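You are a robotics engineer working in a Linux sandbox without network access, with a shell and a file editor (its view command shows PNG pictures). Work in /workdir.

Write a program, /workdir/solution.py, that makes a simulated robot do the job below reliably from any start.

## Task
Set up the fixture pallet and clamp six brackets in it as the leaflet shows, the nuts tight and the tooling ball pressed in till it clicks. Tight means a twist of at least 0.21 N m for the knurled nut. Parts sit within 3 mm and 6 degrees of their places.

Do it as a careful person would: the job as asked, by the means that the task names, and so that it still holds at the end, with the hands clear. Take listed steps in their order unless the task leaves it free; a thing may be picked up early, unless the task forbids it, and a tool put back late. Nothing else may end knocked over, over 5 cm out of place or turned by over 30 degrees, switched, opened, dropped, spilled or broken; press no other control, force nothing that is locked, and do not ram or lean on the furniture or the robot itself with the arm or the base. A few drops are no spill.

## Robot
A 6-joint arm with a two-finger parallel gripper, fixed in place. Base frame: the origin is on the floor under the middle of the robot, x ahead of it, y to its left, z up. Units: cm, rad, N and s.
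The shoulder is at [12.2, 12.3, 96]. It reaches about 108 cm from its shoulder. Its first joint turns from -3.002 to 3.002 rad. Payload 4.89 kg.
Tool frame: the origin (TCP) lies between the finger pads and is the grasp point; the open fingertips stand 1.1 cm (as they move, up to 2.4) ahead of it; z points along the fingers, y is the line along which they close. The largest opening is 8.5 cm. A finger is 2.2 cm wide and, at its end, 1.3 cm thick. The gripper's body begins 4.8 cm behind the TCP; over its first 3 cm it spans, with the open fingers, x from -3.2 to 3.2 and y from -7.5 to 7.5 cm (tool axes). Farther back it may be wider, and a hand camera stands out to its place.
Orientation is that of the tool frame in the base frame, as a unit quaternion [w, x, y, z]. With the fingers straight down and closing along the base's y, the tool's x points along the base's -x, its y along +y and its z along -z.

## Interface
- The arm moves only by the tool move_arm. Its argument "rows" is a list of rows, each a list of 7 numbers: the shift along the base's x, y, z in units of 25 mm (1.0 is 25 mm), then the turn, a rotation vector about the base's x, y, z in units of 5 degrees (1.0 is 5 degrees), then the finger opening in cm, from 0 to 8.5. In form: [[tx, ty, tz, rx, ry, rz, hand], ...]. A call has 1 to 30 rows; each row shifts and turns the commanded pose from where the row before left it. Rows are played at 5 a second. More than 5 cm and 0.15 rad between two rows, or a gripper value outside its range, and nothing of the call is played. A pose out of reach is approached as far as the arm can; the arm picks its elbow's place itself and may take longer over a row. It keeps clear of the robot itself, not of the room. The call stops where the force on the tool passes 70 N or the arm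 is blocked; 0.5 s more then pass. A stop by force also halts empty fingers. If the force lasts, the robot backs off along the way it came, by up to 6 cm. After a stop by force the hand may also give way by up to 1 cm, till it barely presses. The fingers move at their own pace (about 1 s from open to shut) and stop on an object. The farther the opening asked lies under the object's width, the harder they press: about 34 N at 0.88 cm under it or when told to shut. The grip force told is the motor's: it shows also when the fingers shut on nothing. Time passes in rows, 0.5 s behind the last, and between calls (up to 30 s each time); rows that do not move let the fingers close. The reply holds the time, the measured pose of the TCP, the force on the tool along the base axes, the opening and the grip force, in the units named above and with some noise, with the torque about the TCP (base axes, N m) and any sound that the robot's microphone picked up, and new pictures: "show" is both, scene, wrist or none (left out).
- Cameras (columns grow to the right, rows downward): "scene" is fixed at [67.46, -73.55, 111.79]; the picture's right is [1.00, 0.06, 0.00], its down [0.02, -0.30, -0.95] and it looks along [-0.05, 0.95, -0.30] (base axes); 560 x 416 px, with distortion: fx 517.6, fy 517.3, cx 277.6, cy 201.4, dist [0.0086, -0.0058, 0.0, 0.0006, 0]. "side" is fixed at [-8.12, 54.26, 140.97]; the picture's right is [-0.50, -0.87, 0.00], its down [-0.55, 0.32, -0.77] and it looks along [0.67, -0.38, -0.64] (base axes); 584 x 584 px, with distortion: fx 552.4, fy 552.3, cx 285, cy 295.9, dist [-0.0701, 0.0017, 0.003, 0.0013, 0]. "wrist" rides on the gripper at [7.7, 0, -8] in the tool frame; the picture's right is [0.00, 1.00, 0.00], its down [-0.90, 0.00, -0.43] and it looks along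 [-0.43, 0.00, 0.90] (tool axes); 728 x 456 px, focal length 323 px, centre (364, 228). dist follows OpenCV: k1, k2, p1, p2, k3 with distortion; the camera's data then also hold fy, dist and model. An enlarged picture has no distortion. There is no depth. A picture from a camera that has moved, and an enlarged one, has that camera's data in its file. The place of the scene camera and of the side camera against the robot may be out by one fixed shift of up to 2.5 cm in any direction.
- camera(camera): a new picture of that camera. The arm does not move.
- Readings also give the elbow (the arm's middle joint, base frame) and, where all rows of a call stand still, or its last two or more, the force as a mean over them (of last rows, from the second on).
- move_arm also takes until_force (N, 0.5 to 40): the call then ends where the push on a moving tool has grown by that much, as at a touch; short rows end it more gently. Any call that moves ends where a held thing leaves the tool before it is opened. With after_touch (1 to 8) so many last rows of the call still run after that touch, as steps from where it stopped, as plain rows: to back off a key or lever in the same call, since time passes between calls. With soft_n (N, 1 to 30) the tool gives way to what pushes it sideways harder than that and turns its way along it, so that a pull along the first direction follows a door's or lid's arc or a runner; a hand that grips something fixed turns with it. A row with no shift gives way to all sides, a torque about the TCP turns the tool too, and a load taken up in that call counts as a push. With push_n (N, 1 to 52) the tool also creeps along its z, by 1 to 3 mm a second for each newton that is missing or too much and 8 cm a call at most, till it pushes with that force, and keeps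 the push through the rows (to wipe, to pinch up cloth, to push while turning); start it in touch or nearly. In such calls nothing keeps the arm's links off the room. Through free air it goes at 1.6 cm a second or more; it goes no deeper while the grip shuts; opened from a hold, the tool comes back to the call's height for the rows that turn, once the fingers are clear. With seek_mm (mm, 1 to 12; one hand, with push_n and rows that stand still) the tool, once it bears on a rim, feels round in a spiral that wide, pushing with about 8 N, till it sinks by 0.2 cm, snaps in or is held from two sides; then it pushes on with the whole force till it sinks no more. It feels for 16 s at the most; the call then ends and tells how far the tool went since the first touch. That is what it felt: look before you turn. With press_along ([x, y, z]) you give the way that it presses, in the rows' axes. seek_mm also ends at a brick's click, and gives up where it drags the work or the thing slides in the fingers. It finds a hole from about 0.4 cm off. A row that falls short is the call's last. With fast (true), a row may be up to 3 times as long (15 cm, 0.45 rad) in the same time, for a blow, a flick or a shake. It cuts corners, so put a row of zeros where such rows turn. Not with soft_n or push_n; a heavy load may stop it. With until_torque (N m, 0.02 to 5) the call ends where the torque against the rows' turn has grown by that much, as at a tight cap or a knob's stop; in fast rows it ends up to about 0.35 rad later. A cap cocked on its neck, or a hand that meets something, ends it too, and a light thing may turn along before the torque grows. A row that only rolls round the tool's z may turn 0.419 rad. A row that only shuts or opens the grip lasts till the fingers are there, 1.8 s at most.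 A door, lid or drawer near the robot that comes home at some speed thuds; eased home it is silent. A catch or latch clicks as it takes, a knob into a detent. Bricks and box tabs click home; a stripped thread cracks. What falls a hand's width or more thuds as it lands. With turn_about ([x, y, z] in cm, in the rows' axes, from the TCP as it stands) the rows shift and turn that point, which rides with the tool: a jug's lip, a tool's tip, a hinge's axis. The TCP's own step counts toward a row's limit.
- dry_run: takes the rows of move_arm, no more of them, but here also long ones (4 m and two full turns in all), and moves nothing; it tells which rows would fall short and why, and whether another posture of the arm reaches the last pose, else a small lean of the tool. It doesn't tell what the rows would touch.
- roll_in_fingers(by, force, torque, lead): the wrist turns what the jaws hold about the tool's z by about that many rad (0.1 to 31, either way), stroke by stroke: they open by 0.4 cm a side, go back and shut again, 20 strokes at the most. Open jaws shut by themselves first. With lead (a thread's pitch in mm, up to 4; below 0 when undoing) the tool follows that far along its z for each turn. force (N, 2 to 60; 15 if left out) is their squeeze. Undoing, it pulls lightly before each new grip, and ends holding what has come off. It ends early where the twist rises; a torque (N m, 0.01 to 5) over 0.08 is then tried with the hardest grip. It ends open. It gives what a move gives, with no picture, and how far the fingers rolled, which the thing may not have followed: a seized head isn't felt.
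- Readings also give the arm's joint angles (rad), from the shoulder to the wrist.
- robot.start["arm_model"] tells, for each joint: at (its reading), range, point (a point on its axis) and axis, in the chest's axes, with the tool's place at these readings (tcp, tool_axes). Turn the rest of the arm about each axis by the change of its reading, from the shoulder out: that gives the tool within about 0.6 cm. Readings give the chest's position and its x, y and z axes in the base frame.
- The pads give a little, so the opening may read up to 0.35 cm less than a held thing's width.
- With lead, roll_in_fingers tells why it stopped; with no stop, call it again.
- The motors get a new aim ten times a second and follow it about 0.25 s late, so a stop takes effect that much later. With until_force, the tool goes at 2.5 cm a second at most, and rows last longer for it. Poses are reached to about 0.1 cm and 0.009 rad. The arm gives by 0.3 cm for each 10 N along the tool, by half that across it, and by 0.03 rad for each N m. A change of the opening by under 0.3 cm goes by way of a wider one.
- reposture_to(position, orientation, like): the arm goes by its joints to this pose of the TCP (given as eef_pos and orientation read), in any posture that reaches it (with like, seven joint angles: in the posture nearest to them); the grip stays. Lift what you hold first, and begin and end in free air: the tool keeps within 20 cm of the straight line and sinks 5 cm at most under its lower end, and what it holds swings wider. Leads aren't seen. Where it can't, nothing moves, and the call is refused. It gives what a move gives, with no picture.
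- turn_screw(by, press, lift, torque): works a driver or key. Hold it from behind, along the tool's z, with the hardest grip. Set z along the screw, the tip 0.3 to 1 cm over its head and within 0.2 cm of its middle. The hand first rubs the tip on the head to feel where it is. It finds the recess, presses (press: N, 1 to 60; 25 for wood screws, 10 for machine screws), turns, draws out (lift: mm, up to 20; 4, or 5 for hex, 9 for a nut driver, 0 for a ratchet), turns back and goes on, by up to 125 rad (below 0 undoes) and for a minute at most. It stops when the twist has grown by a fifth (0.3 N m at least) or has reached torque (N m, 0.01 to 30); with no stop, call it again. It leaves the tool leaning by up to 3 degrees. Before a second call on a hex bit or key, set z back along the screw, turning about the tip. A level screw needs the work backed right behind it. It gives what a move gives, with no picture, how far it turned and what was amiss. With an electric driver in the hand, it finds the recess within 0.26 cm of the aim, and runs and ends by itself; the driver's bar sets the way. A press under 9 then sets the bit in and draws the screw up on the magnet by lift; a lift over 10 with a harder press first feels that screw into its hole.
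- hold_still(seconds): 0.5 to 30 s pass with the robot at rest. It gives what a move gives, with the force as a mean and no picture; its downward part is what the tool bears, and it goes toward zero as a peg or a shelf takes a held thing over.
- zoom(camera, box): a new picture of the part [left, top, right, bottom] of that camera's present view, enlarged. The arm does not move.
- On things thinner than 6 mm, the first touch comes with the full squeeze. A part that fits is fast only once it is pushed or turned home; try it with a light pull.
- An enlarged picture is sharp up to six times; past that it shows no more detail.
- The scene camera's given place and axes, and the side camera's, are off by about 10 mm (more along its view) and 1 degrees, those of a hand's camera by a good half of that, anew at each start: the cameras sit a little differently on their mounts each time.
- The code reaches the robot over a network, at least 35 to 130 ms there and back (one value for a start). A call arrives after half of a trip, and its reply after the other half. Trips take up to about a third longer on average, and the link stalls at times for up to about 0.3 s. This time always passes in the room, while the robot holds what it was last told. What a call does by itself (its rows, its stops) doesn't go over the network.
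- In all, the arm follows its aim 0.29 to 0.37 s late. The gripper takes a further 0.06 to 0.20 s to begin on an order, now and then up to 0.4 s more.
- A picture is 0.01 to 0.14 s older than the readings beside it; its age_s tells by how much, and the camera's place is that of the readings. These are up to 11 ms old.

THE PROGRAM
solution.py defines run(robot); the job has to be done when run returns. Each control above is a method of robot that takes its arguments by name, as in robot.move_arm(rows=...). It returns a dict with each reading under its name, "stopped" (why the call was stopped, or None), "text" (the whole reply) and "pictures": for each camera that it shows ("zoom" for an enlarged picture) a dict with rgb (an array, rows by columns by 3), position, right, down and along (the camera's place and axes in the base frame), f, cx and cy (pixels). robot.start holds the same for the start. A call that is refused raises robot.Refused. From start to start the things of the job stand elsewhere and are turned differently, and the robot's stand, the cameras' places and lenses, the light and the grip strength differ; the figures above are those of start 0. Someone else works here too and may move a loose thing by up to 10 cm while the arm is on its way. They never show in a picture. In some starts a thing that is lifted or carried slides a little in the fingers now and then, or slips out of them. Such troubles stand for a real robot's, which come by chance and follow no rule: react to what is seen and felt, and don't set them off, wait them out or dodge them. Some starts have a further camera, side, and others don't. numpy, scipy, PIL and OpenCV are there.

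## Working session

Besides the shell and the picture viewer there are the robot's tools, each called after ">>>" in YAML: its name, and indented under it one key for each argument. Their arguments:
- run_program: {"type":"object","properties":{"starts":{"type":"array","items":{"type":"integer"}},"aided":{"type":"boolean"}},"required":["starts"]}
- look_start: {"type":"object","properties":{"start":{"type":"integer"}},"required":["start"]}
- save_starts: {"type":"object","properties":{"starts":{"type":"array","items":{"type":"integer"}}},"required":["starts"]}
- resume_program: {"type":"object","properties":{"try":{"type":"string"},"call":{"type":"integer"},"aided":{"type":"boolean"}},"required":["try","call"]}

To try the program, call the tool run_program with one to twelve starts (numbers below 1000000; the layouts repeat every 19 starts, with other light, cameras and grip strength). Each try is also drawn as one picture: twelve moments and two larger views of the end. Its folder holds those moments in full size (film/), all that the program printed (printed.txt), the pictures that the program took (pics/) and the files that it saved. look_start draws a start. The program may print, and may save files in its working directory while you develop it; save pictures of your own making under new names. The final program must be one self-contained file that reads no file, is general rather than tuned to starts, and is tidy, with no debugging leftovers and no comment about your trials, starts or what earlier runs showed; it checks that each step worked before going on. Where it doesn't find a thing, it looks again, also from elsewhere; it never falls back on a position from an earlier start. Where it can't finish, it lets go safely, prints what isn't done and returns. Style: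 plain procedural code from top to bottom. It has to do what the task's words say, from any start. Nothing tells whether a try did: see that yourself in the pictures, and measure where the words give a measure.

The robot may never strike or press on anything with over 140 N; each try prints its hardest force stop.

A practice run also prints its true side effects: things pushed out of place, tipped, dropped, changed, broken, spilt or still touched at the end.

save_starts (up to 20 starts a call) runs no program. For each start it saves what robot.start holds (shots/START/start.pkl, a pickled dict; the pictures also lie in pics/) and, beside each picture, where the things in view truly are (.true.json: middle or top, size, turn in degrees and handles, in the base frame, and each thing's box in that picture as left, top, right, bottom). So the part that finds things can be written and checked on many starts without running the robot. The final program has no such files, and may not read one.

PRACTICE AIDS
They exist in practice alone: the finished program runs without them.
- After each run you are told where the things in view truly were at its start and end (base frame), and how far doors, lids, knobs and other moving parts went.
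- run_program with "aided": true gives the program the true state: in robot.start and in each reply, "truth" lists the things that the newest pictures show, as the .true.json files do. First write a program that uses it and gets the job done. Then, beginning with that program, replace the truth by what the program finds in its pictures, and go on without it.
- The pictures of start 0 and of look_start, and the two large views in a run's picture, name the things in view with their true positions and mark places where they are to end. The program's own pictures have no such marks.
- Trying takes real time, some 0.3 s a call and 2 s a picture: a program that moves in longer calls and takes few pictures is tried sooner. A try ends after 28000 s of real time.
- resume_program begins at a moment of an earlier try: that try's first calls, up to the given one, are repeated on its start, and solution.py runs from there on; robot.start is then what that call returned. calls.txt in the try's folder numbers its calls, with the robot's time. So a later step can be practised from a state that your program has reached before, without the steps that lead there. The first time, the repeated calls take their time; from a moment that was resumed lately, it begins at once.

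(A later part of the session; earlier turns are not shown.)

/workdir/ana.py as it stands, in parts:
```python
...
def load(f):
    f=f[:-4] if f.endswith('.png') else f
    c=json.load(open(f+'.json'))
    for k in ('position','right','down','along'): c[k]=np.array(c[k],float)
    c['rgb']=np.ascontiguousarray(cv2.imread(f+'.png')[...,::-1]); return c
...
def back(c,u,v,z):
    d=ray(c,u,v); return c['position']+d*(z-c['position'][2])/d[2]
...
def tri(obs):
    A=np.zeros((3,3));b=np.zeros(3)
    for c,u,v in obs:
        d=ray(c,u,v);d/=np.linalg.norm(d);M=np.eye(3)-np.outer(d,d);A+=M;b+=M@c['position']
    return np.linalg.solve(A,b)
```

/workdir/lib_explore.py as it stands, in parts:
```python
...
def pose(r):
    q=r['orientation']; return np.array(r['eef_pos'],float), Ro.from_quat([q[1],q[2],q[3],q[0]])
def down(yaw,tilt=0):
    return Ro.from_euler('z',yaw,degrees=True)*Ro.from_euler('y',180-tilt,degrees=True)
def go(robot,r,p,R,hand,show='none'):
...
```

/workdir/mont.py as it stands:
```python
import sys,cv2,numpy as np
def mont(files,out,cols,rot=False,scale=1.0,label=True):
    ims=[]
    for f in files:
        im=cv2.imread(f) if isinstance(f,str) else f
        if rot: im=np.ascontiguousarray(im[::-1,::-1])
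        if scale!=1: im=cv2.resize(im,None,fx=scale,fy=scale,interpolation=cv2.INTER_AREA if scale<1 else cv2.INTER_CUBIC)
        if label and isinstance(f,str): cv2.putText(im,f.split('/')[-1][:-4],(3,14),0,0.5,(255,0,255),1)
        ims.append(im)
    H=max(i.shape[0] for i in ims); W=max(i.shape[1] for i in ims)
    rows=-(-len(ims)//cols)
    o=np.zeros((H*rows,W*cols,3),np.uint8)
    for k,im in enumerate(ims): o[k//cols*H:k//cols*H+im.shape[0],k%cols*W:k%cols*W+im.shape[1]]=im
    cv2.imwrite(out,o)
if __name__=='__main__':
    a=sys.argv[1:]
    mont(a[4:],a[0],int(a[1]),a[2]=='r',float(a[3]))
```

View /workdir/tmp/a.png

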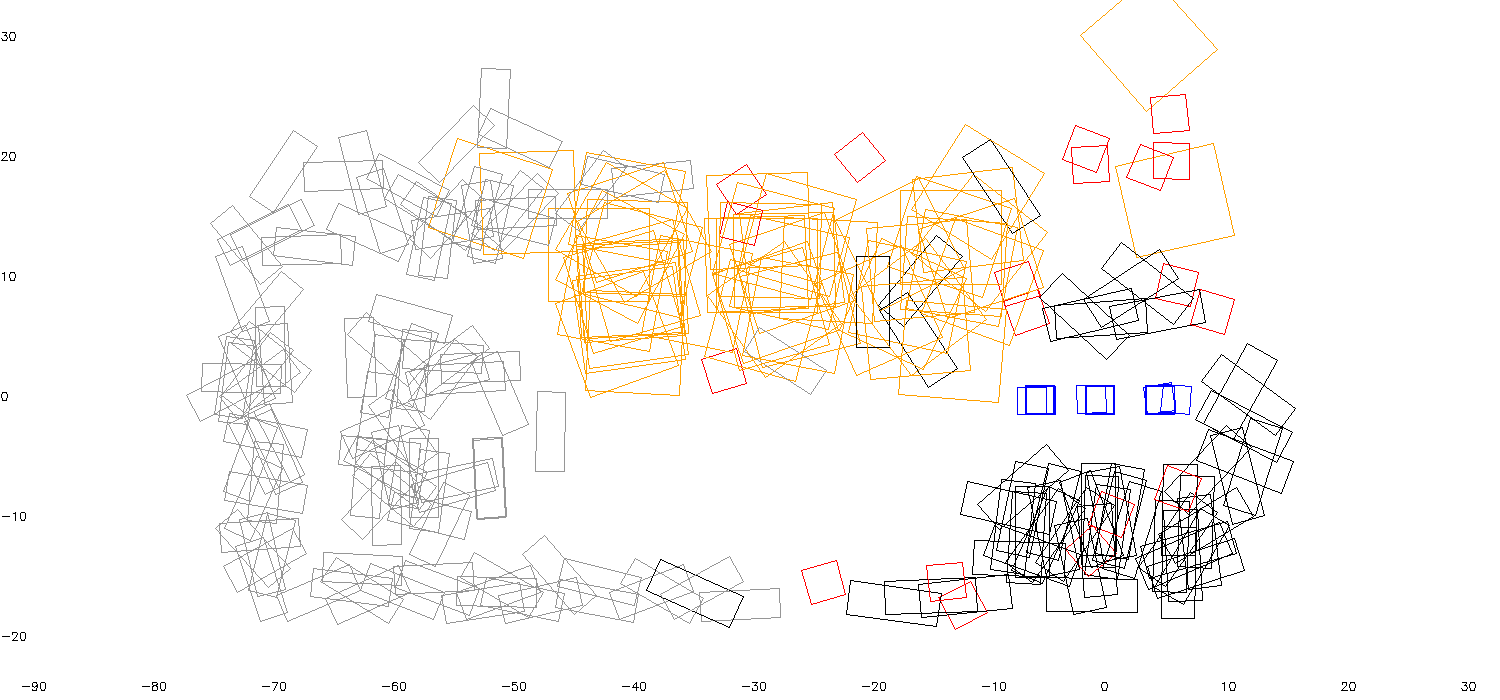

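```bash
cd /workdir; python3 -c "
import pickle,numpy as np
from scipy.spatial.transform import Rotation as Ro
np.set_printoptions(precision=4,suppress=True,linewidth=150)
for i in range(0,19,2):
    s=pickle.load(open(f'shots/{i}/start.pkl','rb')); c=s['pictures']['wrist']; q=s['orientation']; R=Ro.from_quat([q[1],q[2],q[3],q[0]])
    print(i,R.inv().apply(c['position']-s['eef_pos']),R.inv().apply(c['right']),R.inv().apply(c['along']))
"
cat lib_explore.py > solution.py; cat >> solution.py <<'EOF'
np.set_printoptions(precision=3,suppress=True,linewidth=150)
def look(robot,r,P,dist,yaw,tilt,half):
    R=down(yaw,tilt); al=R.apply([-0.431,0,0.902])
    cam=np.array(P)-dist*al
    p=cam-R.apply([7.7,0,-8])
    r=go(robot,r,p,R,8.5)
    r=robot.hold_still(seconds=0.5)
    h=half*323/dist
    z=robot.zoom(camera='wrist',box=[int(364-h*1.6),int(228-h),int(364+h*1.6),int(228+h)])
    c=z['pictures']['zoom']; p1,R1=pose(r)
    print(p1-p,(R1*R.inv()).as_rotvec(),R1.inv().apply(c['position']-p1),R1.inv().apply(c['along']),r['wrist_force'],[k for k in z if k!='pictures'] if yaw==45 and tilt==0 else '')
    return r
def run(robot):
    r=robot.start
    P=[55.2,12.4,77]
    for yaw,tilt,d in [(45,-25,36),(45,0,36),(45,20,32),(100,0,38),(135,-25,42),(135,10,40),(-10,0,38),(-45,-25,42),(-45,10,40),(45,-45,36)]:
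        r=look(robot,r,P,d,yaw,tilt,12 if yaw==45 else 17)
    P=[61.5,8,79]
    for yaw,tilt,d in [(45,-25,24),(45,25,22),(120,15,22),(-30,15,22)]:
        r=look(robot,r,P,d,yaw,tilt,6.5)
    r=go(robot,r,[60,10,100],down(45),8.5)
    print(r['eef_pos'])
    for d in [0.02,0.02,0.02,0.05,0.05,-0.02,-0.02,-0.05,-0.1,0,0]:
        r=robot.move_arm(rows=[[d/2.5,0,0,0,0,0,8.5]]); a=r['eef_pos']; r=robot.hold_still(seconds=0.5); print(d,a,r['eef_pos'],r['orientation'],r['time_s'])
    for g in [6,4,3,2,1,0,8.5]:
        r=robot.move_arm(rows=[[0,0,0,0,0,0,g]],show='wrist'); print(g,r['finger_gap'],r['grip_force'],r['time_s'],r['eef_pos'])
    print(r['text'])
EOF
```

```text
0 [ 7.81  0.03 -8.  ] [-0.0001  1.      0.0003] [-0.4312 -0.0003  0.9023]
2 [ 7.7   0.14 -8.03] [0.001  1.     0.0005] [-0.4317 -0.0001  0.902 ]
4 [ 7.74 -0.18 -8.03] [ 0.0007  1.     -0.0013] [-0.4295  0.0014  0.903 ]
6 [ 7.54  0.01 -8.02] [0.0006 1.     0.0007] [-0.4294 -0.0003  0.9031]
8 [ 7.53 -0.09 -8.02] [-0.0004  1.      0.0002] [-0.4297 -0.0004  0.903 ]
10 [ 7.84 -0.08 -8.03] [ 0.0006  1.     -0.0009] [-0.43    0.0011  0.9028]
12 [ 7.78 -0.11 -8.02] [ 0.0012  1.     -0.0007] [-0.4295  0.0011  0.9031]
14 [ 7.8     0.092  -8.0097] [-0.0003  1.      0.0019] [-0.4288 -0.0018  0.9033]
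16 [ 7.614  -0.1    -8.0252] [-0.0016  1.     -0.002 ] [-0.4312  0.0011  0.9023]
18 [ 7.646  -0.12   -7.9947] [0.0004 1.     0.0004] [-0.4321 -0.0003  0.9018]
```

>>> run_program:
  starts: [0]

```text
start 0: the program ran to its end; ended at 90 s after 72 calls; force stops 0; side effects: none; picture: runs/005_start0/film.png
truly, at the start (base frame, cm): twin nest middle [58.6, 34.2, 75.7], turned 135.0 degrees; pallet bracket middle [29.7, 47.9, 75.8], turned 128.0 degrees; pallet bracket middle [33.3, 27.7, 76.2], turned 109.0 degrees; strap clamp middle [68.6, -12.5, 74.6], turned 57.0 degrees; thick washer middle [76.0, -0.3, 76.0], turned -45.0 degrees; twin nest middle [66.2, 21.0, 75.7], turned -26.0 degrees; pallet bracket middle [44.6, 31.9, 76.2], turned 158.0 degrees; pallet bracket middle [23.9, 40.2, 75.8], turned 111.0 degrees; strap clamp middle [86.5, -13.9, 74.6], turned -73.0 degrees; thick washer middle [79.6, -3.9, 76.0], turned -45.0 degrees; twin nest middle [80.3, 14.6, 75.7], turned 117.0 degrees; pallet bracket middle [48.2, 53.9, 75.8], turned 47.0 degrees; pallet bracket middle [50.1, 44.7, 75.8], turned 128.0 degrees; strap clamp middle [75.8, -18.5, 74.6], turned -165.0 degrees; thick washer middle [83.1, -7.4, 76.0], turned -45.0 degrees; knurled nut middle [59.4, -7.9, 74.9], turned 163.0 degrees
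truly, at the end (base frame, cm): twin nest middle [58.6, 34.2, 75.7], turned 135.0 degrees; pallet bracket middle [29.7, 47.9, 75.8], turned 128.0 degrees; pallet bracket middle [33.3, 27.7, 76.2], turned 109.0 degrees; strap clamp middle [68.6, -12.5, 74.6], turned 57.0 degrees; thick washer middle [76.0, -0.3, 76.0], turned -45.0 degrees; twin nest middle [66.2, 21.0, 75.7], turned -26.0 degrees; pallet bracket middle [44.6, 31.9, 76.2], turned 158.0 degrees; pallet bracket middle [23.9, 40.2, 75.8], turned 111.0 degrees; strap clamp middle [86.5, -13.9, 74.6], turned -73.0 degrees; thick washer middle [79.6, -3.9, 76.0], turned -45.0 degrees; twin nest middle [80.3, 14.6, 75.7], turned 117.0 degrees; pallet bracket middle [48.2, 53.9, 75.8], turned 47.0 degrees; pallet bracket middle [50.1, 44.7, 75.8], turned 128.0 degrees; strap clamp middle [75.8, -18.5, 74.6], turned -165.0 degrees; thick washer middle [83.1, -7.4, 76.0], turned -45.0 degrees; knurled nut middle [59.4, -7.9, 74.9], turned 163.0 degrees
6] [ 0.004 -0.     0.002] [ 7.825  0.011 -8.017] [-0.431 -0.001  0.902] [0.2, 0.5, -0.5] 
[0.046 0.004 0.14 ] [-0.011  0.004  0.002] [ 7.78  -0.043 -7.975] [-0.429  0.     0.903] [0.4, -0.2, -0.2] 
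[-0.289 -0.211 -0.027] [ 0.009 -0.002 -0.001] [ 7.798 -0.079 -8.018] [-0.43   0.001  0.903] [0.1, -0.2, 0.2] 
[ 0.282  0.162 -0.041] [ 0.002 -0.003  0.001] [ 7.718  0.111 -7.951] [-0.431 -0.     0.903] [0.5, 0.1, -0.3] 
[-0.194  0.066  0.023] [-0.006 -0.002  0.   ] [ 7.748  0.094 -7.985] [-0.43   0.001  0.903] [-0.2, 0.5, -0.5] 
[0.051 0.011 0.049] [0.    0.004 0.001] [ 7.72   0.121 -8.015] [-0.43  -0.001  0.903] [0.2, -0.9, -0.1] 
[ 0.117 -0.185 -0.159] [0.002 0.001 0.002] [ 7.587  0.088 -7.999] [-0.429 -0.     0.903] [0.3, 0.3, 0.6] 
[-0.045  0.027  0.091] [ 0.005  0.003 -0.   ] [ 7.839 -0.038 -8.045] [-0.43  -0.     0.903] [-0.8, -0.1, 0.0] 
[60.11, 10.11, 99.98]
0.02 [60.11, 10.11, 99.98] [60.11, 10.11, 99.98] [0.003, -0.383, 0.924, -0.001] 59.9
0.02 [60.1, 9.98, 99.97] [60.1, 9.99, 99.97] [0.003, -0.383, 0.924, -0.001] 61.9
0.02 [60.1, 9.99, 99.97] [60.1, 9.99, 99.97] [0.003, -0.383, 0.924, -0.001] 63.9
0.05 [60.1, 9.98, 99.97] [60.1, 9.99, 99.97] [0.003, -0.383, 0.924, -0.001] 65.9
0.05 [60.2, 9.99, 99.88] [60.2, 9.99, 99.88] [0.003, -0.383, 0.924, -0.001] 67.8
-0.02 [60.2, 9.99, 99.88] [60.2, 9.99, 99.88] [0.003, -0.383, 0.924, -0.001] 69.8
-0.02 [60.2, 9.99, 99.88] [60.2, 9.99, 99.88] [0.003, -0.383, 0.924, -0.001] 71.8
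-0.05 [60.2, 9.99, 99.88] [60.2, 9.99, 99.88] [0.003, -0.383, 0.924, -0.001] 73.7
-0.1 [60.12, 9.98, 99.99] [60.12, 9.98, 99.99] [0.003, -0.383, 0.924, -0.001] 75.7
0 [60.12, 9.98, 99.99] [60.12, 9.98, 99.99] [0.003, -0.383, 0.924, -0.001] 77.7
0 [60.12, 9.98, 99.99] [60.12, 9.98, 99.99] [0.003, -0.383, 0.924, -0.001] 79.6
6 6.05 0.1 80.9 [60.12, 9.98, 99.99]
4 4.05 0.0 82.3 [60.12, 9.98, 99.99]
3 3.06 0.1 83.6 [60.12, 9.98, 99.99]
2 2.04 0.1 85.0 [60.12, 9.98, 99.99]
1 1.05 0.1 86.3 [60.12, 9.98, 99.99]
0 0.0 25.1 87.6 [60.12, 9.98, 99.99]
8.5 8.47 0.0 89.8 [60.12, 9.98, 99.99]
time_s: 89.8
eef_pos: [60.12, 9.98, 99.99]
orientation: [0.003, -0.383, 0.924, -0.001]
wrist_force: [-0.6, -0.8, -0.3]
mean force: [-0.05, 0.16, -0.12]
wrist_torque: [-0.06, 0.02, 0.02]
finger_gap: 8.47
grip_force: 0.0
joint angles: [-0.063, 0.154, 0.0, 1.778, 1.941, 1.571, -0.85]
elbow: [12.69, 0.47, 137.94]
joints allow a turn about the tool's z of: [3.84, -2.094]
chest position: [0.01, -0.0, 96.0]
chest axes: [[1.0, 0.0, 0.0], [0.0, 1.0, 0.0], [0.0, 0.0, 1.0]]
```

```bash
cd /workdir; head -c 1500 runs/005_start0/printed.txt; ls runs/005_start0/pics/*png | xargs -n1 basename | tr '\n' ' '; python3 -c "
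from ana import *
np.set_printoptions(precision=2,suppress=True)
a=load('runs/004_start0/pics/015_zoom'); b=load('runs/004_start0/pics/017_zoom')
def R(u,v): return 728-u,456-v
def F(p): 
    d=p-np.array([55.2,12.4,0]); s=.5**.5; return np.array([(d[0]-d[1])*s,(d[0]+d[1])*s,d[2]])
print('bush',F(tri([(a,*R(457,120)),(b,*R(188,139))])))
print('stud top',F(tri([(a,*R(665,336)),(b,*R(421,72))])))
print('stud base',F(tri([(a,*R(603,312)),(b,*R(411,374))])))
for z in (76.4,77):
  for p in [(301,226),(301,405),(606,226),(606,403),(300,74)]: print(z,F(back(a,*R(*p),z)))
  print(F(back(b,*R(674,161),z)),F(back(b,*R(646,177),z)))
"; cd runs/005_start0/pics; f=($(ls *zoom.png)); python3 /workdir/mont.py /workdir/tmp/a.png 4 r 0.5 ${f[@]} $(ls *wrist.png | tail -4 | head -3 | tail -2)
```

```text
[-0.094 -0.204 -0.062] [ 0.001 -0.004 -0.001] [ 7.738  0.092 -8.003] [-0.43   0.     0.903] [-0.4, -0.2, -0.5] 
[0.007 0.177 0.038] [-0.002  0.004 -0.001] [ 7.773  0.094 -8.011] [-0.431  0.     0.903] [0.1, -0.2, -0.3] ['stopped', 'text', '2.11 times; it has an f, cx and cy of its own']
[ 0.214 -0.086  0.028] [-0.003 -0.    -0.   ] [ 7.758  0.092 -8.007] [-0.43   0.002  0.903] [0.5, 0.4, -0.2] 
[-0.127  0.036  0.014] [0.001 0.004 0.004] [ 7.619  0.079 -7.983] [-0.43  -0.001  0.903] [0.8, 0.4, 0.2] 
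[ 0.134  0.096 -0.04 ] [ 0.001  0.002 -0.001] [ 7.635  0.056 -8.065] [-0.431  0.     0.903] [-0.2, 0.8, -0.4] 
[-0.071 -0.139  0.083] [ 0.001 -0.001  0.   ] [ 7.572  0.067 -8.013] [-0.43   0.     0.903] [0.0, -0.6, 0.0] 
[-0.094  0.103 -0.076] [ 0.004 -0.     0.002] [ 7.825  0.011 -8.017] [-0.431 -0.001  0.902] [0.2, 0.5, -0.5] 
[0.046 0.004 0.14 ] [-0.011  0.004  0.002] [ 7.78  -0.043 -7.975] [-0.429  0.     0.903] [0.4, -0.2, -0.2] 
[-0.289 -0.211 -0.027] [ 0.009 -0.002 -0.001] [ 7.798 -0.079 -8.018] [-0.43   0.001  0.903] [0.1, -0.2, 0.2] 
[ 0.282  0.162 -0.041] [ 0.002 -0.003  0.001] [ 7.718  0.111 -7.951] [-0.431 -0.     0.903] [0.5, 0.1, -0.3] 
[-0.194  0.066  0.023] [-0.006 -0.002  0.   ] [ 7.748  0.094 -7.985] [-0.43   0.001  0.903] [-0.2, 0.5, -0.5] 
[0.051 0.011 0.049] [0.    0.004 0.001] [ 7.72   0.121 -8.015] [-0.43  -0.001  0.903] [0.2, -0.9, -0.1] 
[ 0.117 -0.185 -0.159] [0.002 0.001 0.002] [ 7.587  0.088 -7.999] [-0.429 -0.     0.903] [0.3, 0.3, 0.6] 
[-0.045  0.027 000_scene.png 000_side.png 000_wrist.png 003_zoom.png 007_zoom.png 010_zoom.png 014_zoom.png 017_zoom.png 021_zoom.png 025_zoom.png 028_zoom.png 032_zoom.png 036_zoom.png 039_zoom.png 043_zoom.png 047_zoom.png 051_zoom.png 079_wrist.png 080_wrist.png 081_wrist.png 083_wrist.png 084_wrist.png 085_wrist.png 086_wrist.png bush [ 5.1   4.73 78.27]
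stud top [10.16 -1.37 83.02]
stud base [10.19 -1.32 76.18]
76.4 [ 0.29  1.51 76.4 ]
76.4 [ 0.29 -4.34 76.4 ]
76.4 [10.25  1.51 76.4 ]
76.4 [10.25 -4.27 76.4 ]
76.4 [ 0.25  6.48 76.4 ]
[17.41  6.77 76.4 ] [16.5   5.97 76.4 ]
77 [ 0.32  1.5  77.  ]
77 [ 0.33 -4.23 77.  ]
77 [10.1   1.51 77.  ]
77 [10.1  -4.16 77.  ]
77 [ 0.29  6.38 77.  ]
[17.08  5.77 77.  ] [16.21  5.   77.  ]
```

View /workdir/tmp/a.png

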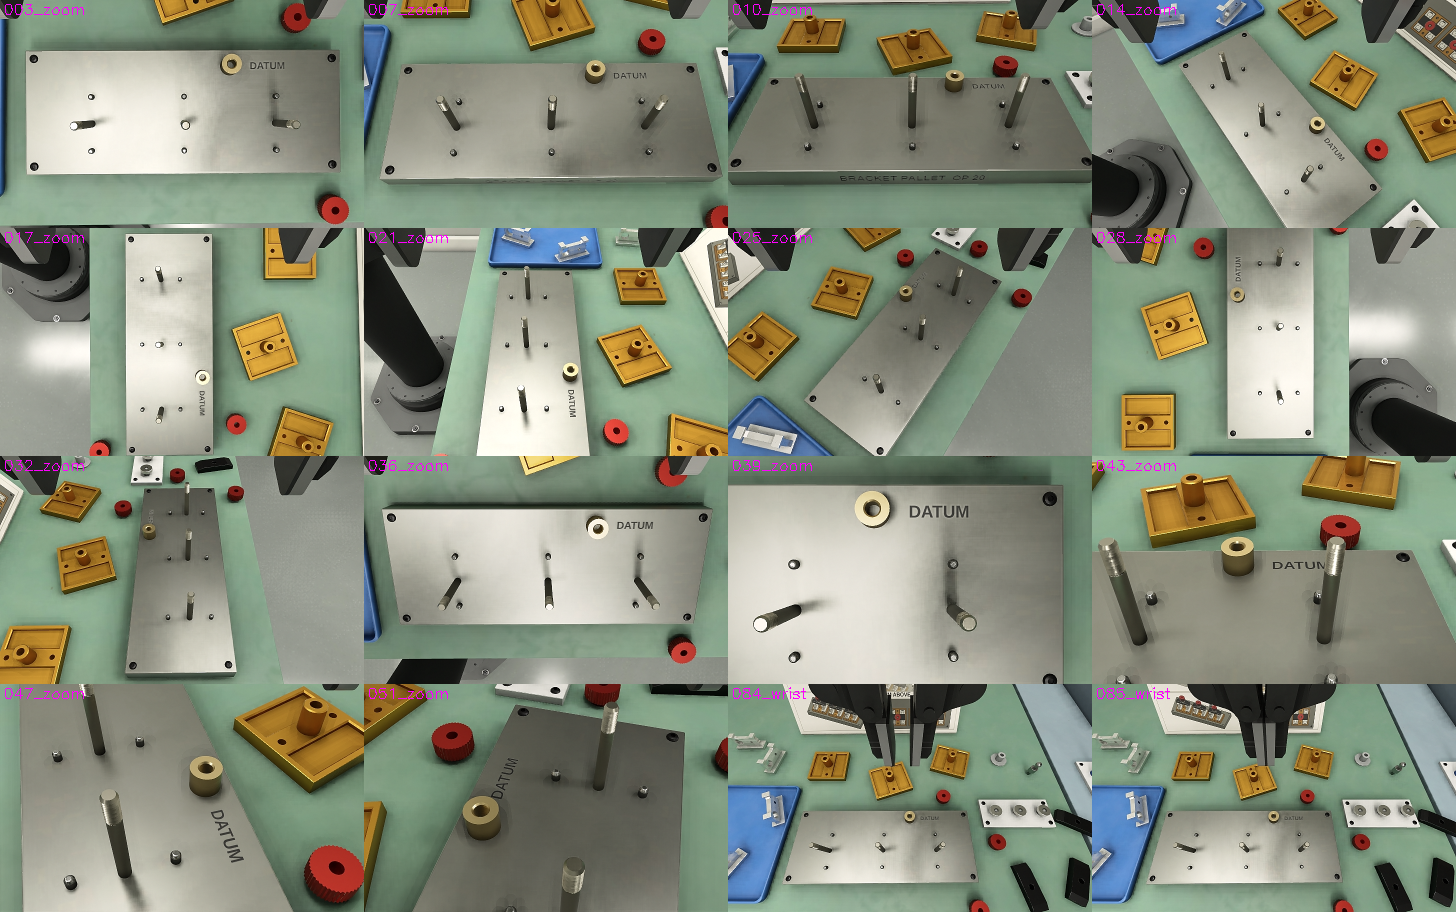

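```bash
mkdir -p /workdir/src; cd /workdir; cat > src/a_head.py <<'EOF'
"""Set up the fixture pallet: three nests, six brackets, three straps, washers and nuts, and the tooling ball.

Lengths are in cm and angles in rad.  A pose is a 4 x 4 matrix.  The pallet's frame has its origin at the foot of
the middle stud, x along the studs towards the datum bush, y to the back and z up.  A part's frame has its origin in
the middle of its underside.
"""
import cv2
import numpy as np
from scipy.spatial.transform import Rotation

EOF
cat > src/b_geom.py <<'EOF'
# ---------------------------------------------------------------- poses

UP = np.array([0.0, 0.0, 1.0])


def make_pose(shift=(0, 0, 0), turn=(0, 0, 0)):
    pose = np.eye(4)
    pose[:3, :3] = cv2.Rodrigues(np.array(turn, float))[0]
    pose[:3, 3] = shift
    return pose


def flat_pose(x, y, z, yaw=0.0):
    return make_pose((x, y, z), (0, 0, yaw))


def inverse(pose):
    return np.linalg.inv(pose)


def apply(pose, points):
    return np.asarray(points, float) @ pose[:3, :3].T + pose[:3, 3]


def turn_of(pose):
    return Rotation.from_matrix(pose[:3, :3]).as_rotvec()


def yaw_of(pose):
    return np.arctan2(pose[1, 0], pose[0, 0])


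def wrap(angle, period=2 * np.pi):
    return (angle + period / 2) % period - period / 2


def unit(vectors):
    return vectors / np.maximum(np.linalg.norm(vectors, axis=-1, keepdims=True), 1e-9)


def span(a, b):
    """Distance between two points, seen from above."""
    return float(np.hypot(a[0] - b[0], a[1] - b[1]))


# ---------------------------------------------------------------- wire models

def new_model(step):
    """Fixed edges, round bodies whose outline depends on the view, and convex solids that hide edges."""
    return {"step": step, "edges": [], "rods": [], "balls": [], "solids": []}


def add_line(model, a, b):
    a, b = np.array(a, float), np.array(b, float)
    count = max(2, int(round(np.linalg.norm(b - a) / model["step"])))
    share = (np.arange(count)[:, None] + 1.0) / (count + 1)
    model["edges"].append((a + share * (b - a), np.tile(unit(b - a), (count, 1))))


def add_loop(model, corners):
    for a, b in zip(corners, corners[1:] + corners[:1]):
        add_line(model, a, b)


def rectangle(x0, x1, y0, y1, z):
    return [(x0, y0, z), (x1, y0, z), (x1, y1, z), (x0, y1, z)]


def add_circle(model, centre, radius, axis=2):
    count = max(14, int(round(2 * np.pi * radius / model["step"])))
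    angle = np.arange(count) * 2 * np.pi / count
    radial = np.roll(np.stack([np.cos(angle), np.sin(angle), 0 * angle], 1), axis - 2, 1)
    tangent = np.roll(np.stack([-np.sin(angle), np.cos(angle), 0 * angle], 1), axis - 2, 1)
    model["edges"].append((np.array(centre) + radius * radial, tangent))


def box_solid(x0, x1, y0, y1, z0, z1):
    return np.vstack([np.eye(3), -np.eye(3)]), np.array([x1, y1, z1, -x0, -y0, -z0], float)


def rod_solid(x, y, radius, z0, z1):
    angle = np.arange(16) * np.pi / 8
    normals = np.stack([np.cos(angle), np.sin(angle), 0 * angle], 1)
    return np.vstack([normals, UP, -UP]), np.r_[normals @ (x, y, 0) + 0.975 * radius, z1, -z0]


def add_box(model, x0, x1, y0, y1, z0, z1):
    top, bottom = rectangle(x0, x1, y0, y1, z1), rectangle(x0, x1, y0, y1, z0)
    add_loop(model, top)
    add_loop(model, bottom)
    for a, b in zip(top, bottom):
        add_line(model, a, b)
    model["solids"].append(box_solid(x0, x1, y0, y1, z0, z1))


def add_rod(model, x, y, radius, z0, z1, rims=()):
    model["rods"].append((x, y, radius, z0, z1))
    model["solids"].append(rod_solid(x, y, radius, z0, z1))
    for z in rims:
        add_circle(model, (x, y, z), radius)


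def moved_solids(solids, pose):
    return [(normals @ pose[:3, :3].T, offsets + normals @ pose[:3, :3].T @ pose[:3, 3]) for normals, offsets in solids]


def hidden(points, eye, solids):
    """Which points have a solid between themselves and the eye."""
    result = np.zeros(len(points), bool)
    for normals, offsets in solids:
        outside = points @ normals.T - offsets + 0.015
        rate = (eye - points) @ normals.T
        crossing = -outside / np.where(np.abs(rate) < 1e-9, 1e-9, rate)
        entering = rate <= -1e-9
        first = np.maximum(np.where(entering, crossing, -np.inf).max(1), 0)
        last = np.minimum(np.where(entering, np.inf, crossing).min(1), 1)
        result |= first < last
    return result


def outline(model, eye):
    """The model's edges as seen from the eye, hidden ones included: a list of (points, tangents)."""
    edges = list(model["edges"])
    for x, y, radius, z0, z1 in model["rods"]:
        count = max(2, int(round((z1 - z0) / model["step"])))
        heights = z0 + (z1 - z0) * (np.arange(count) + 1.0) / (count + 1)
        away = span(eye, (x, y))
        if away > 3 * radius:
            for side in (-1, 1):
                angle = np.arctan2(eye[1] - y, eye[0] - x) + side * np.arccos(radius / away)
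                foot = np.array([x + radius * np.cos(angle), y + radius * np.sin(angle), 0])
                edges.append((foot + heights[:, None] * UP, np.tile(UP, (count, 1))))
    for centre, radius in model["balls"]:
        sight = unit(eye - centre)
        first = unit(np.cross(sight, (0.6, 0.8, 0)))
        second = np.cross(sight, first)
        angle = np.arange(40)[:, None] * np.pi / 20
        edges.append((centre + radius * (np.cos(angle) * first + np.sin(angle) * second),
                      np.cos(angle) * second - np.sin(angle) * first))
    return edges


# ---------------------------------------------------------------- pictures

def project(view, points):
    local = apply(inverse(view["pose"]), points)
    return view["centre"] + view["f"] * local[..., :2] / np.maximum(local[..., 2:], 0.5)


def sight_lines(view, pixels):
    flat = (np.asarray(pixels, float) - view["centre"]) / view["f"]
    return np.concatenate([flat, np.ones_like(flat[..., :1])], -1) @ view["pose"][:3, :3].T


def on_plane(view, pixels, z):
    lines, eye = sight_lines(view, pixels), view["pose"][:3, 3]
    return eye + lines * (z - eye[2]) / np.minimum(lines[..., 2:], -1e-3)


def in_picture(view, pixels, margin):
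    height, width = view["rgb"].shape[:2]
    return ((pixels >= margin) & (pixels <= (width - 1 - margin, height - 1 - margin))).all(-1)


def sample(image, pixels):
    grid = np.asarray(pixels, np.float32).reshape(len(pixels), -1, 2)
    values = cv2.remap(image, grid, None, cv2.INTER_LINEAR, borderMode=cv2.BORDER_REPLICATE)
    return values.reshape(pixels.shape[:-1] + image.shape[2:])


def tones(view):
    """The picture with its dark shades spread out, so that edges count alike on black and on bright parts."""
    if "tones" not in view:
        view["tones"] = cv2.GaussianBlur(np.sqrt(view["rgb"].astype(np.float32) + 6) * 16, (0, 0), 0.9)
    return view["tones"]


def seen_edges(view, model, pose):
    """The visible edge points in the model's frame, their pixels, and the edges' normals in the picture."""
    eye = apply(inverse(pose), view["pose"][:3, 3])
    edges = outline(model, eye)
    points, tangents = np.vstack([e[0] for e in edges]), np.vstack([e[1] for e in edges])
    world = apply(pose, points)
    pixels = project(view, world)
    keep = in_picture(view, pixels, 4) & (np.abs(np.sum(unit(eye - points) * tangents, 1)) < 0.96)
    keep &= ~hidden(points, eye, model["solids"]) & ~hidden(world, view["pose"][:3, 3], view["screens"])
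    along = unit(project(view, apply(pose, points + 0.01 * tangents)) - pixels)
    return points[keep], pixels[keep], np.stack([-along[:, 1], along[:, 0]], 1)[keep]


def match_edges(view, pixels, normals, reach):
    """For each model point, the offset (px) along its normal to the likeliest edge, and how clear that edge is."""
    steps = np.arange(-int(reach) - 2, int(reach) + 3)
    along = np.stack([normals[:, 1], -normals[:, 0]], 1)
    grid = (pixels[:, None, None] + steps[:, None, None] * normals[:, None, None]
            + np.linspace(-2, 2, 3)[:, None] * along[:, None, None])
    profile = sample(tones(view), grid).mean(2)
    slope = np.linalg.norm(profile[:, 2:] - profile[:, :-2], axis=2) / 2
    before, here, after = slope[:, :-2], slope[:, 1:-1], slope[:, 2:]
    steps = steps[2:-2]
    merit = np.sqrt(here) * ((here >= before) & (here > after)) * np.exp(-0.7 * (steps / reach) ** 2)
    rows, best = np.arange(len(pixels)), merit.argmax(1)
    a, b, c = before[rows, best], here[rows, best], after[rows, best]
    offset = steps[best] + np.clip((a - c) / np.minimum(2 * (a - 2 * b + c), -1e-6), -0.5, 0.5)
    return offset, np.clip((b - 1.2) / 5, 0, 1) * (merit[rows, best] > 0)


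def pixels_per_cm(view, pose):
    return view["f"] / np.linalg.norm(view["pose"][:3, 3] - pose[:3, 3])


def fit_edges(model, scene_of, spread, reaches):
    """Fit parameters so that the model's edges fall on the pictures' edges.

    scene_of(parameters) gives a list of (view, pose of the model); the parameters start at zero and are expected
    within spread.  reaches (cm) says how far edges are looked for in each round.
    """
    spread = np.array(spread, float)
    values = np.zeros(len(spread))
    for reach in reaches:
        matches = []
        for view, pose in scene_of(values):
            points, pixels, normals = seen_edges(view, model, pose)
            reach_px = max(2.0, reach * pixels_per_cm(view, pose))
            offset, clear = match_edges(view, pixels, normals, reach_px) if len(points) else (np.zeros(0),) * 2
            matches.append((points, pixels + offset[:, None] * normals, normals, clear, np.full(len(points), reach_px)))

        def misses(trial):
            return np.concatenate([np.sum((project(view, apply(pose, m[0])) - m[1]) * m[2], 1)
                                   for (view, pose), m in zip(scene_of(trial), matches)])

        clear, scale = np.concatenate([m[3] for m in matches]), 0.3 * np.concatenate([m[4] for m in matches])
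        miss = misses(values)
        slopes = np.stack([(misses(values + 1e-4 * step) - miss) / 1e-4 for step in np.eye(len(values))], 1)
        change = np.zeros(len(values))
        for widen in (2.5, 1.5, 1.0, 1.0):
            weight = clear / (1 + ((miss + slopes @ change) / (widen * scale)) ** 2) ** 2 / (3 * scale) ** 2
            change = -np.linalg.solve(slopes.T @ (slopes * weight[:, None]) + np.diag(spread ** -2),
                                      slopes.T @ (weight * miss) + values / spread ** 2)
        values = values + change
    return values


def agreement(view, model, pose, slack=0.05):
    """The share of the model's visible edge points that have an edge in the picture within slack."""
    points, pixels, normals = seen_edges(view, model, pose)
    if len(points) < 12:
        return 0.0
    slack_px = max(1.0, slack * pixels_per_cm(view, pose))
    offset, clear = match_edges(view, pixels, normals, slack_px + 2)
    return float(np.mean(np.minimum(2 * clear, 1) * (np.abs(offset) < slack_px)))


EOF
cat > dev.py <<'EOF'
import json,cv2,numpy as np,glob,os
for _f in sorted(glob.glob('/workdir/src/*.py')): exec(compile(open(_f).read(),_f,'exec'))
np.set_printoptions(precision=3,suppress=True,linewidth=170)
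def rawview(f):
    f=f[:-4] if f.endswith('.png') else f
    c=json.load(open(f+'.json')); P=np.eye(4)
    P[:3,:3]=Rotation.from_matrix(np.array([c['right'],c['down'],c['along']]).T).as_matrix(); P[:3,3]=c['position']
    return dict(rgb=np.ascontiguousarray(cv2.imread(f+'.png')[...,::-1]),pose=P,f=c['f'],centre=np.array([c['cx'],c['cy']])-.5,screens=[],name=f)
def draw(view,model,pose,im=None,col=(255,0,255),scale=1):
    if im is None: im=cv2.resize(np.ascontiguousarray(view['rgb'][...,::-1]),None,fx=scale,fy=scale,interpolation=cv2.INTER_CUBIC)
    pts,pix,n=seen_edges(view,model,pose)
    for p in pix: cv2.circle(im,tuple((((p+.5)*scale-.5)*16).astype(int)),14,col,-1,cv2.LINE_AA,4)
    return im
def edge_report(model,scene,reach=0.15):
    """per fixed edge: shift that would fit best"""
    for k,(P,T) in enumerate(model['edges']):
        circle=np.linalg.norm(T.mean(0))<0.1; c=P.mean(0)
        def sc(v): return scene
        A=[];b=[];w=[]
        m=dict(model,edges=[(P,T)],rods=[],balls=[])
        for view,pose in scene:
            pts,pix,n=seen_edges(view,m,pose)
            if not len(pts): continue
            off,cl=match_edges(view,pix,n,max(2,reach*pixels_per_cm(view,pose)))
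            ds=[np.tile(e,(len(pts),1)) for e in np.eye(3)]+([unit(pts-c)] if circle else [])
            A.append(np.stack([np.sum((project(view,apply(pose,pts+1e-3*d))-pix)*n,1)/1e-3 for d in ds],1)); b.append(off); w.append(cl)
        if not A: continue
        A=np.vstack(A);b=np.concatenate(b);w=np.concatenate(w); x=np.zeros(A.shape[1])
        for s in (6,3,2,1,1,.7):
            ww=w/(1+((A@x-b)/s)**2)**2; x=np.linalg.solve(A.T@(A*ww[:,None])+np.eye(len(x))*5,A.T@(ww*b))
        print(k,'circle' if circle else 'line',c,('r %.3f'%np.linalg.norm(P[0]-c)) if circle else T[0],'->',c+x[:3],('r %.3f'%(np.linalg.norm(P[0]-c)+x[3])) if circle else '','n %d inl %.2f'%(len(b),ww.mean()))
EOF
cat > t1.py <<'EOF'
from dev import *
import mont
def pallet_model():
    m=new_model(0.3)
    add_loop(m,rectangle(-16.7,16.7,-5.2,7.9,0)); m['solids'].append(box_solid(-16.7,16.7,-5.2,7.9,-2,0))
    for x in (-9.8,0,9.8):
        add_rod(m,x,0,0.4,0,6.9); add_circle(m,(x,0,7.0),0.28)
        for y in (-2.85,2.85): add_rod(m,x,y,0.28,0,0.6,[0])
    add_rod(m,4.9,6.2,1.0,0,2.0,[0,2.0]); add_circle(m,(4.9,6.2,2.0),0.5)
    for x in (-15.9,15.9):
        for y in (-4.4,7.1): add_circle(m,(x,y,0.05),0.47)
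    return m
m=pallet_model()
V=[rawview(f) for f in sorted(glob.glob('runs/005_start0/pics/*zoom.png'))]
P0=flat_pose(54.35,11.25,76.1,-np.pi/4)
def scene(v):
    P=P0@flat_pose(*v[:4]); C=make_pose(v[4:7],v[7:10])
    return [(dict(w,pose=w['pose']@C),P) for w in V]
for w in V: tones(w)
v=fit_edges(m,scene,[1,1,1,.1,1,1,1,.03,.03,.03],[1,1,.8,.6,.5,.4,.3,.2,.15,.1,.1])
print(v,scene(v)[0][1])
S=scene(v)
edge_report(m,S,0.25)
print([round(agreement(w,m,P),2) for w,P in S])
mont.mont([draw(w,m,P) for w,P in S[10:14]],'tmp/a.png',2,True)
EOF
time python3 t1.py
```

```text
[ 0.931 -0.773  0.112  0.003 -0.386 -0.395  0.331  0.011 -0.013  0.   ] [[ 0.709  0.705  0.    54.462]
 [-0.705  0.709  0.    10.046]
 [ 0.     0.     1.    76.212]
 [ 0.     0.     0.     1.   ]]
0 line [ 0.  -5.2  0. ] [1. 0. 0.] -> [-0.    -5.254 -0.134]  n 1198 inl 0.48
1 line [16.7   1.35  0.  ] [0. 1. 0.] -> [16.765  1.35  -0.055]  n 390 inl 0.26
2 line [-0.   7.9  0. ] [-1.  0.  0.] -> [-0.     7.895  0.003]  n 1316 inl 0.60
3 line [-16.7    1.35   0.  ] [ 0. -1.  0.] -> [-16.711   1.35   -0.02 ]  n 428 inl 0.58
4 circle [-9.8  0.   7. ] r 0.280 -> [-9.748  0.08   6.889] r 0.301 n 140 inl 0.17
5 circle [-9.8  -2.85  0.  ] r 0.280 -> [-9.763 -2.737  0.04 ] r 0.297 n 84 inl 0.74
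6 circle [-9.8   2.85  0.  ] r 0.280 -> [-9.767  2.972  0.027] r 0.291 n 86 inl 0.72
7 circle [-0.  0.  7.] r 0.280 -> [0.004 0.053 6.925] r 0.306 n 182 inl 0.17
8 circle [-0.   -2.85  0.  ] r 0.280 -> [ 0.025 -2.751  0.079] r 0.295 n 90 inl 0.62
9 circle [-0.    2.85  0.  ] r 0.280 -> [0.019 2.962 0.067] r 0.283 n 103 inl 0.54
10 circle [9.8 0.  7. ] r 0.280 -> [9.737 0.065 6.909] r 0.302 n 196 inl 0.18
11 circle [ 9.8  -2.85  0.  ] r 0.280 -> [ 9.808 -2.756  0.038] r 0.282 n 111 inl 0.56
12 circle [9.8  2.85 0.  ] r 0.280 -> [9.798 2.943 0.057] r 0.282 n 119 inl 0.54
13 circle [4.9 6.2 0. ] r 1.000 -> [4.9   6.218 0.006] r 1.004 n 161 inl 0.49
14 circle [4.9 6.2 2. ] r 1.000 -> [4.906 6.214 1.709] r 0.996 n 294 inl 0.43
15 circle [4.9 6.2 2. ] r 0.500 -> [4.875 6.199 1.776] r 0.489 n 196 inl 0.31
16 circle [-15.9   -4.4    0.05] r 0.470 -> [-15.882  -4.37    0.006] r 0.440 n 136 inl 0.68
17 circle [-15.9    7.1    0.05] r 0.470 -> [-15.873   7.049   0.009] r 0.438 n 140 inl 0.71
18 circle [15.9  -4.4   0.05] r 0.470 -> [15.953 -4.387  0.009] r 0.445 n 117 inl 0.54
19 circle [15.9   7.1   0.05] r 0.470 -> [15.923  7.039  0.022] r 0.444 n 154 inl 0.56
[0.69, 0.49, 0.62, 0.63, 0.83, 0.62, 0.55, 0.77, 0.53, 0.72, 0.58, 0.42, 0.52, 0.61]
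real	0m5.891s
user	0m5.413s
sys	0m0.451s
```

View /workdir/tmp/a.png

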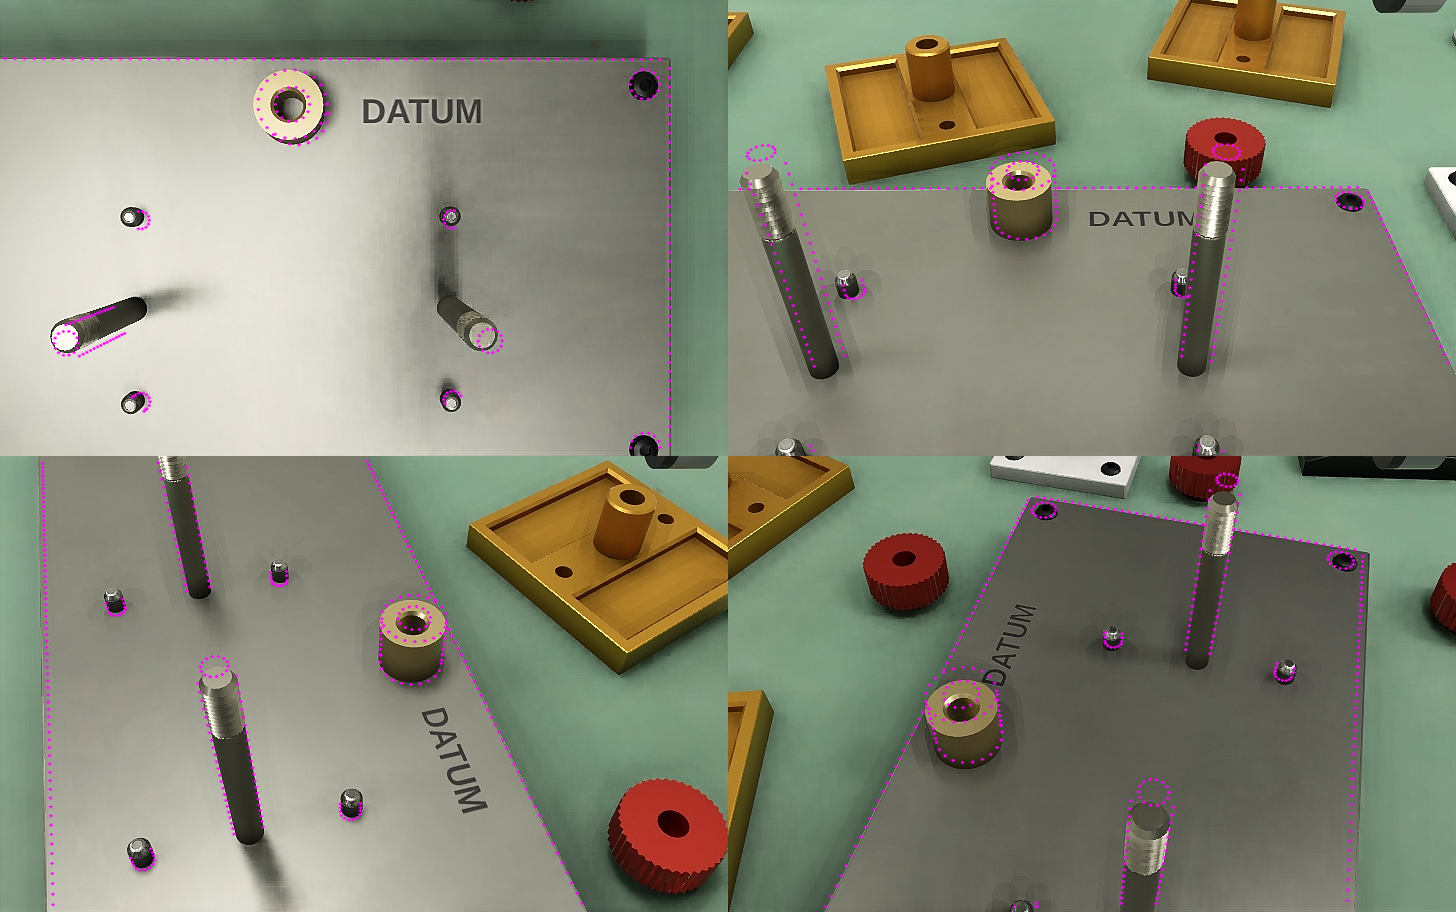

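```bash
cd /workdir; cat > t1.py <<'EOF'
from dev import *
import mont,re,pickle
def pallet_model():
    m=new_model(0.3)
    add_loop(m,rectangle(-16.7,16.7,-5.3,7.8,0)); m['solids'].append(box_solid(-16.7,16.7,-5.3,7.8,-2.2,0))
    for x in (-9.8,0,9.8):
        add_rod(m,x,0,0.4,0,6.6,[0]); add_circle(m,(x,0,6.7),0.3)
        for y in (-2.85,2.85): add_rod(m,x,y,0.29,0,0.5,[0])
    add_rod(m,4.9,6.1,1.0,0,1.7,[0,1.7]); add_circle(m,(4.9,6.1,1.7),0.5)
    for x in (-15.9,15.9):
        for y in (-4.5,7.0): add_circle(m,(x,y,0.02),0.44)
    return m
m=pallet_model()
V=[rawview(f) for f in sorted(glob.glob('runs/005_start0/pics/*zoom.png'))]
P0=flat_pose(54.53,10.12,76.2,-np.pi/4)
C=make_pose([-0.386,-0.395,0.331],[0.011,-0.013,0])
S=[]
for w in V:
    tones(w); w2=dict(w,pose=w['pose']@C)
    v=fit_edges(m,lambda v:[(w2,P0@make_pose(v[:3],v[3:]))],[.5,.5,.5,.02,.02,.02],[.6,.5,.4,.3,.2,.15,.1,.1,.06,.06])
    S.append((w2,P0@make_pose(v[:3],v[3:]))); print(v,round(agreement(w2,m,S[-1][1]),2))
edge_report(m,S,0.15)
pickle.dump([(w['pose'],inverse(P)@w2['pose']) for w,(w2,P) in zip(V,S)],open('tmp/free.pkl','wb'))
mont.mont([draw(w,m,P) for w,P in S[10:14]],'tmp/a.png',2,True)
EOF
time python3 t1.py
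```

```text
[ 0.009  0.005  0.136 -0.004 -0.008  0.004] 0.9
[ 0.024 -0.081  0.106  0.005 -0.004  0.002] 0.75
[ 0.005 -0.038 -0.097  0.013 -0.007 -0.001] 0.69
[ 0.041 -0.025  0.086 -0.003 -0.002  0.003] 0.92
[ 0.042 -0.008 -0.038 -0.001 -0.003  0.003] 0.97
[-0.027 -0.036 -0.04  -0.005  0.002  0.004] 0.92
[ 0.003 -0.033  0.138 -0.005  0.002  0.005] 0.83
[ 0.01  -0.001 -0.022 -0.002 -0.003  0.004] 0.96
[-0.043 -0.026  0.047 -0.009 -0.     0.003] 0.86
[-0.006 -0.007  0.038 -0.001  0.002  0.002] 0.91
[-0.122 -0.031  0.155 -0.004 -0.007  0.004] 0.93
[-0.15  -0.15  -0.035  0.015 -0.002 -0.001] 0.82
[ 0.108 -0.088  0.277 -0.005  0.001  0.004] 0.87
[-0.446 -0.148  0.337 -0.005  0.001  0.002] 0.85
0 line [ 0.  -5.3  0. ] [1. 0. 0.] -> [ 0.    -5.308 -0.01 ]  n 1196 inl 0.67
1 line [16.7   1.25  0.  ] [0. 1. 0.] -> [16.704  1.25  -0.002]  n 391 inl 0.72
2 line [-0.   7.8  0. ] [-1.  0.  0.] -> [-0.     7.797  0.007]  n 1322 inl 0.74
3 line [-16.7    1.25   0.  ] [ 0. -1.  0.] -> [-16.703   1.25    0.006]  n 429 inl 0.82
4 circle [-9.8  0.   0. ] r 0.400 -> [-9.764  0.034  0.029] r 0.368 n 81 inl 0.80
5 circle [-9.8  0.   6.7] r 0.300 -> [-9.783  0.004  6.65 ] r 0.316 n 140 inl 0.29
6 circle [-9.8  -2.85  0.  ] r 0.290 -> [-9.763 -2.817  0.062] r 0.296 n 85 inl 0.77
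7 circle [-9.8   2.85  0.  ] r 0.290 -> [-9.765  2.882  0.077] r 0.298 n 85 inl 0.76
8 circle [-0.  0.  0.] r 0.400 -> [0.006 0.021 0.058] r 0.371 n 106 inl 0.72
9 circle [-0.   0.   6.7] r 0.300 -> [0.011 0.01  6.658] r 0.301 n 182 inl 0.29
10 circle [-0.   -2.85  0.  ] r 0.290 -> [ 0.011 -2.825  0.04 ] r 0.291 n 92 inl 0.71
11 circle [-0.    2.85  0.  ] r 0.290 -> [0.009 2.871 0.042] r 0.292 n 103 inl 0.76
12 circle [9.8 0.  0. ] r 0.400 -> [9.779 0.023 0.029] r 0.371 n 118 inl 0.68
13 circle [9.8 0.  6.7] r 0.300 -> [9.799 0.009 6.687] r 0.301 n 196 inl 0.32
14 circle [ 9.8  -2.85  0.  ] r 0.290 -> [ 9.784 -2.832  0.044] r 0.298 n 111 inl 0.66
15 circle [9.8  2.85 0.  ] r 0.290 -> [9.778 2.868 0.064] r 0.299 n 119 inl 0.72
16 circle [4.9 6.1 0. ] r 1.000 -> [4.895 6.124 0.031] r 1.018 n 163 inl 0.70
17 circle [4.9 6.1 1.7] r 1.000 -> [4.899 6.115 1.671] r 1.010 n 294 inl 0.70
18 circle [4.9 6.1 1.7] r 0.500 -> [4.886 6.114 1.675] r 0.500 n 196 inl 0.48
19 circle [-15.9   -4.5    0.02] r 0.440 -> [-15.87   -4.451   0.039] r 0.438 n 136 inl 0.70
20 circle [-15.9    7.     0.02] r 0.440 -> [-15.872   6.951   0.04 ] r 0.437 n 140 inl 0.74
21 circle [15.9  -4.5   0.02] r 0.440 -> [15.864 -4.445  0.058] r 0.441 n 117 inl 0.53
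22 circle [15.9   7.    0.02] r 0.440 -> [15.902  6.932  0.027] r 0.447 n 154 inl 0.61
real	0m4.818s
user	0m4.742s
sys	0m0.256s
```

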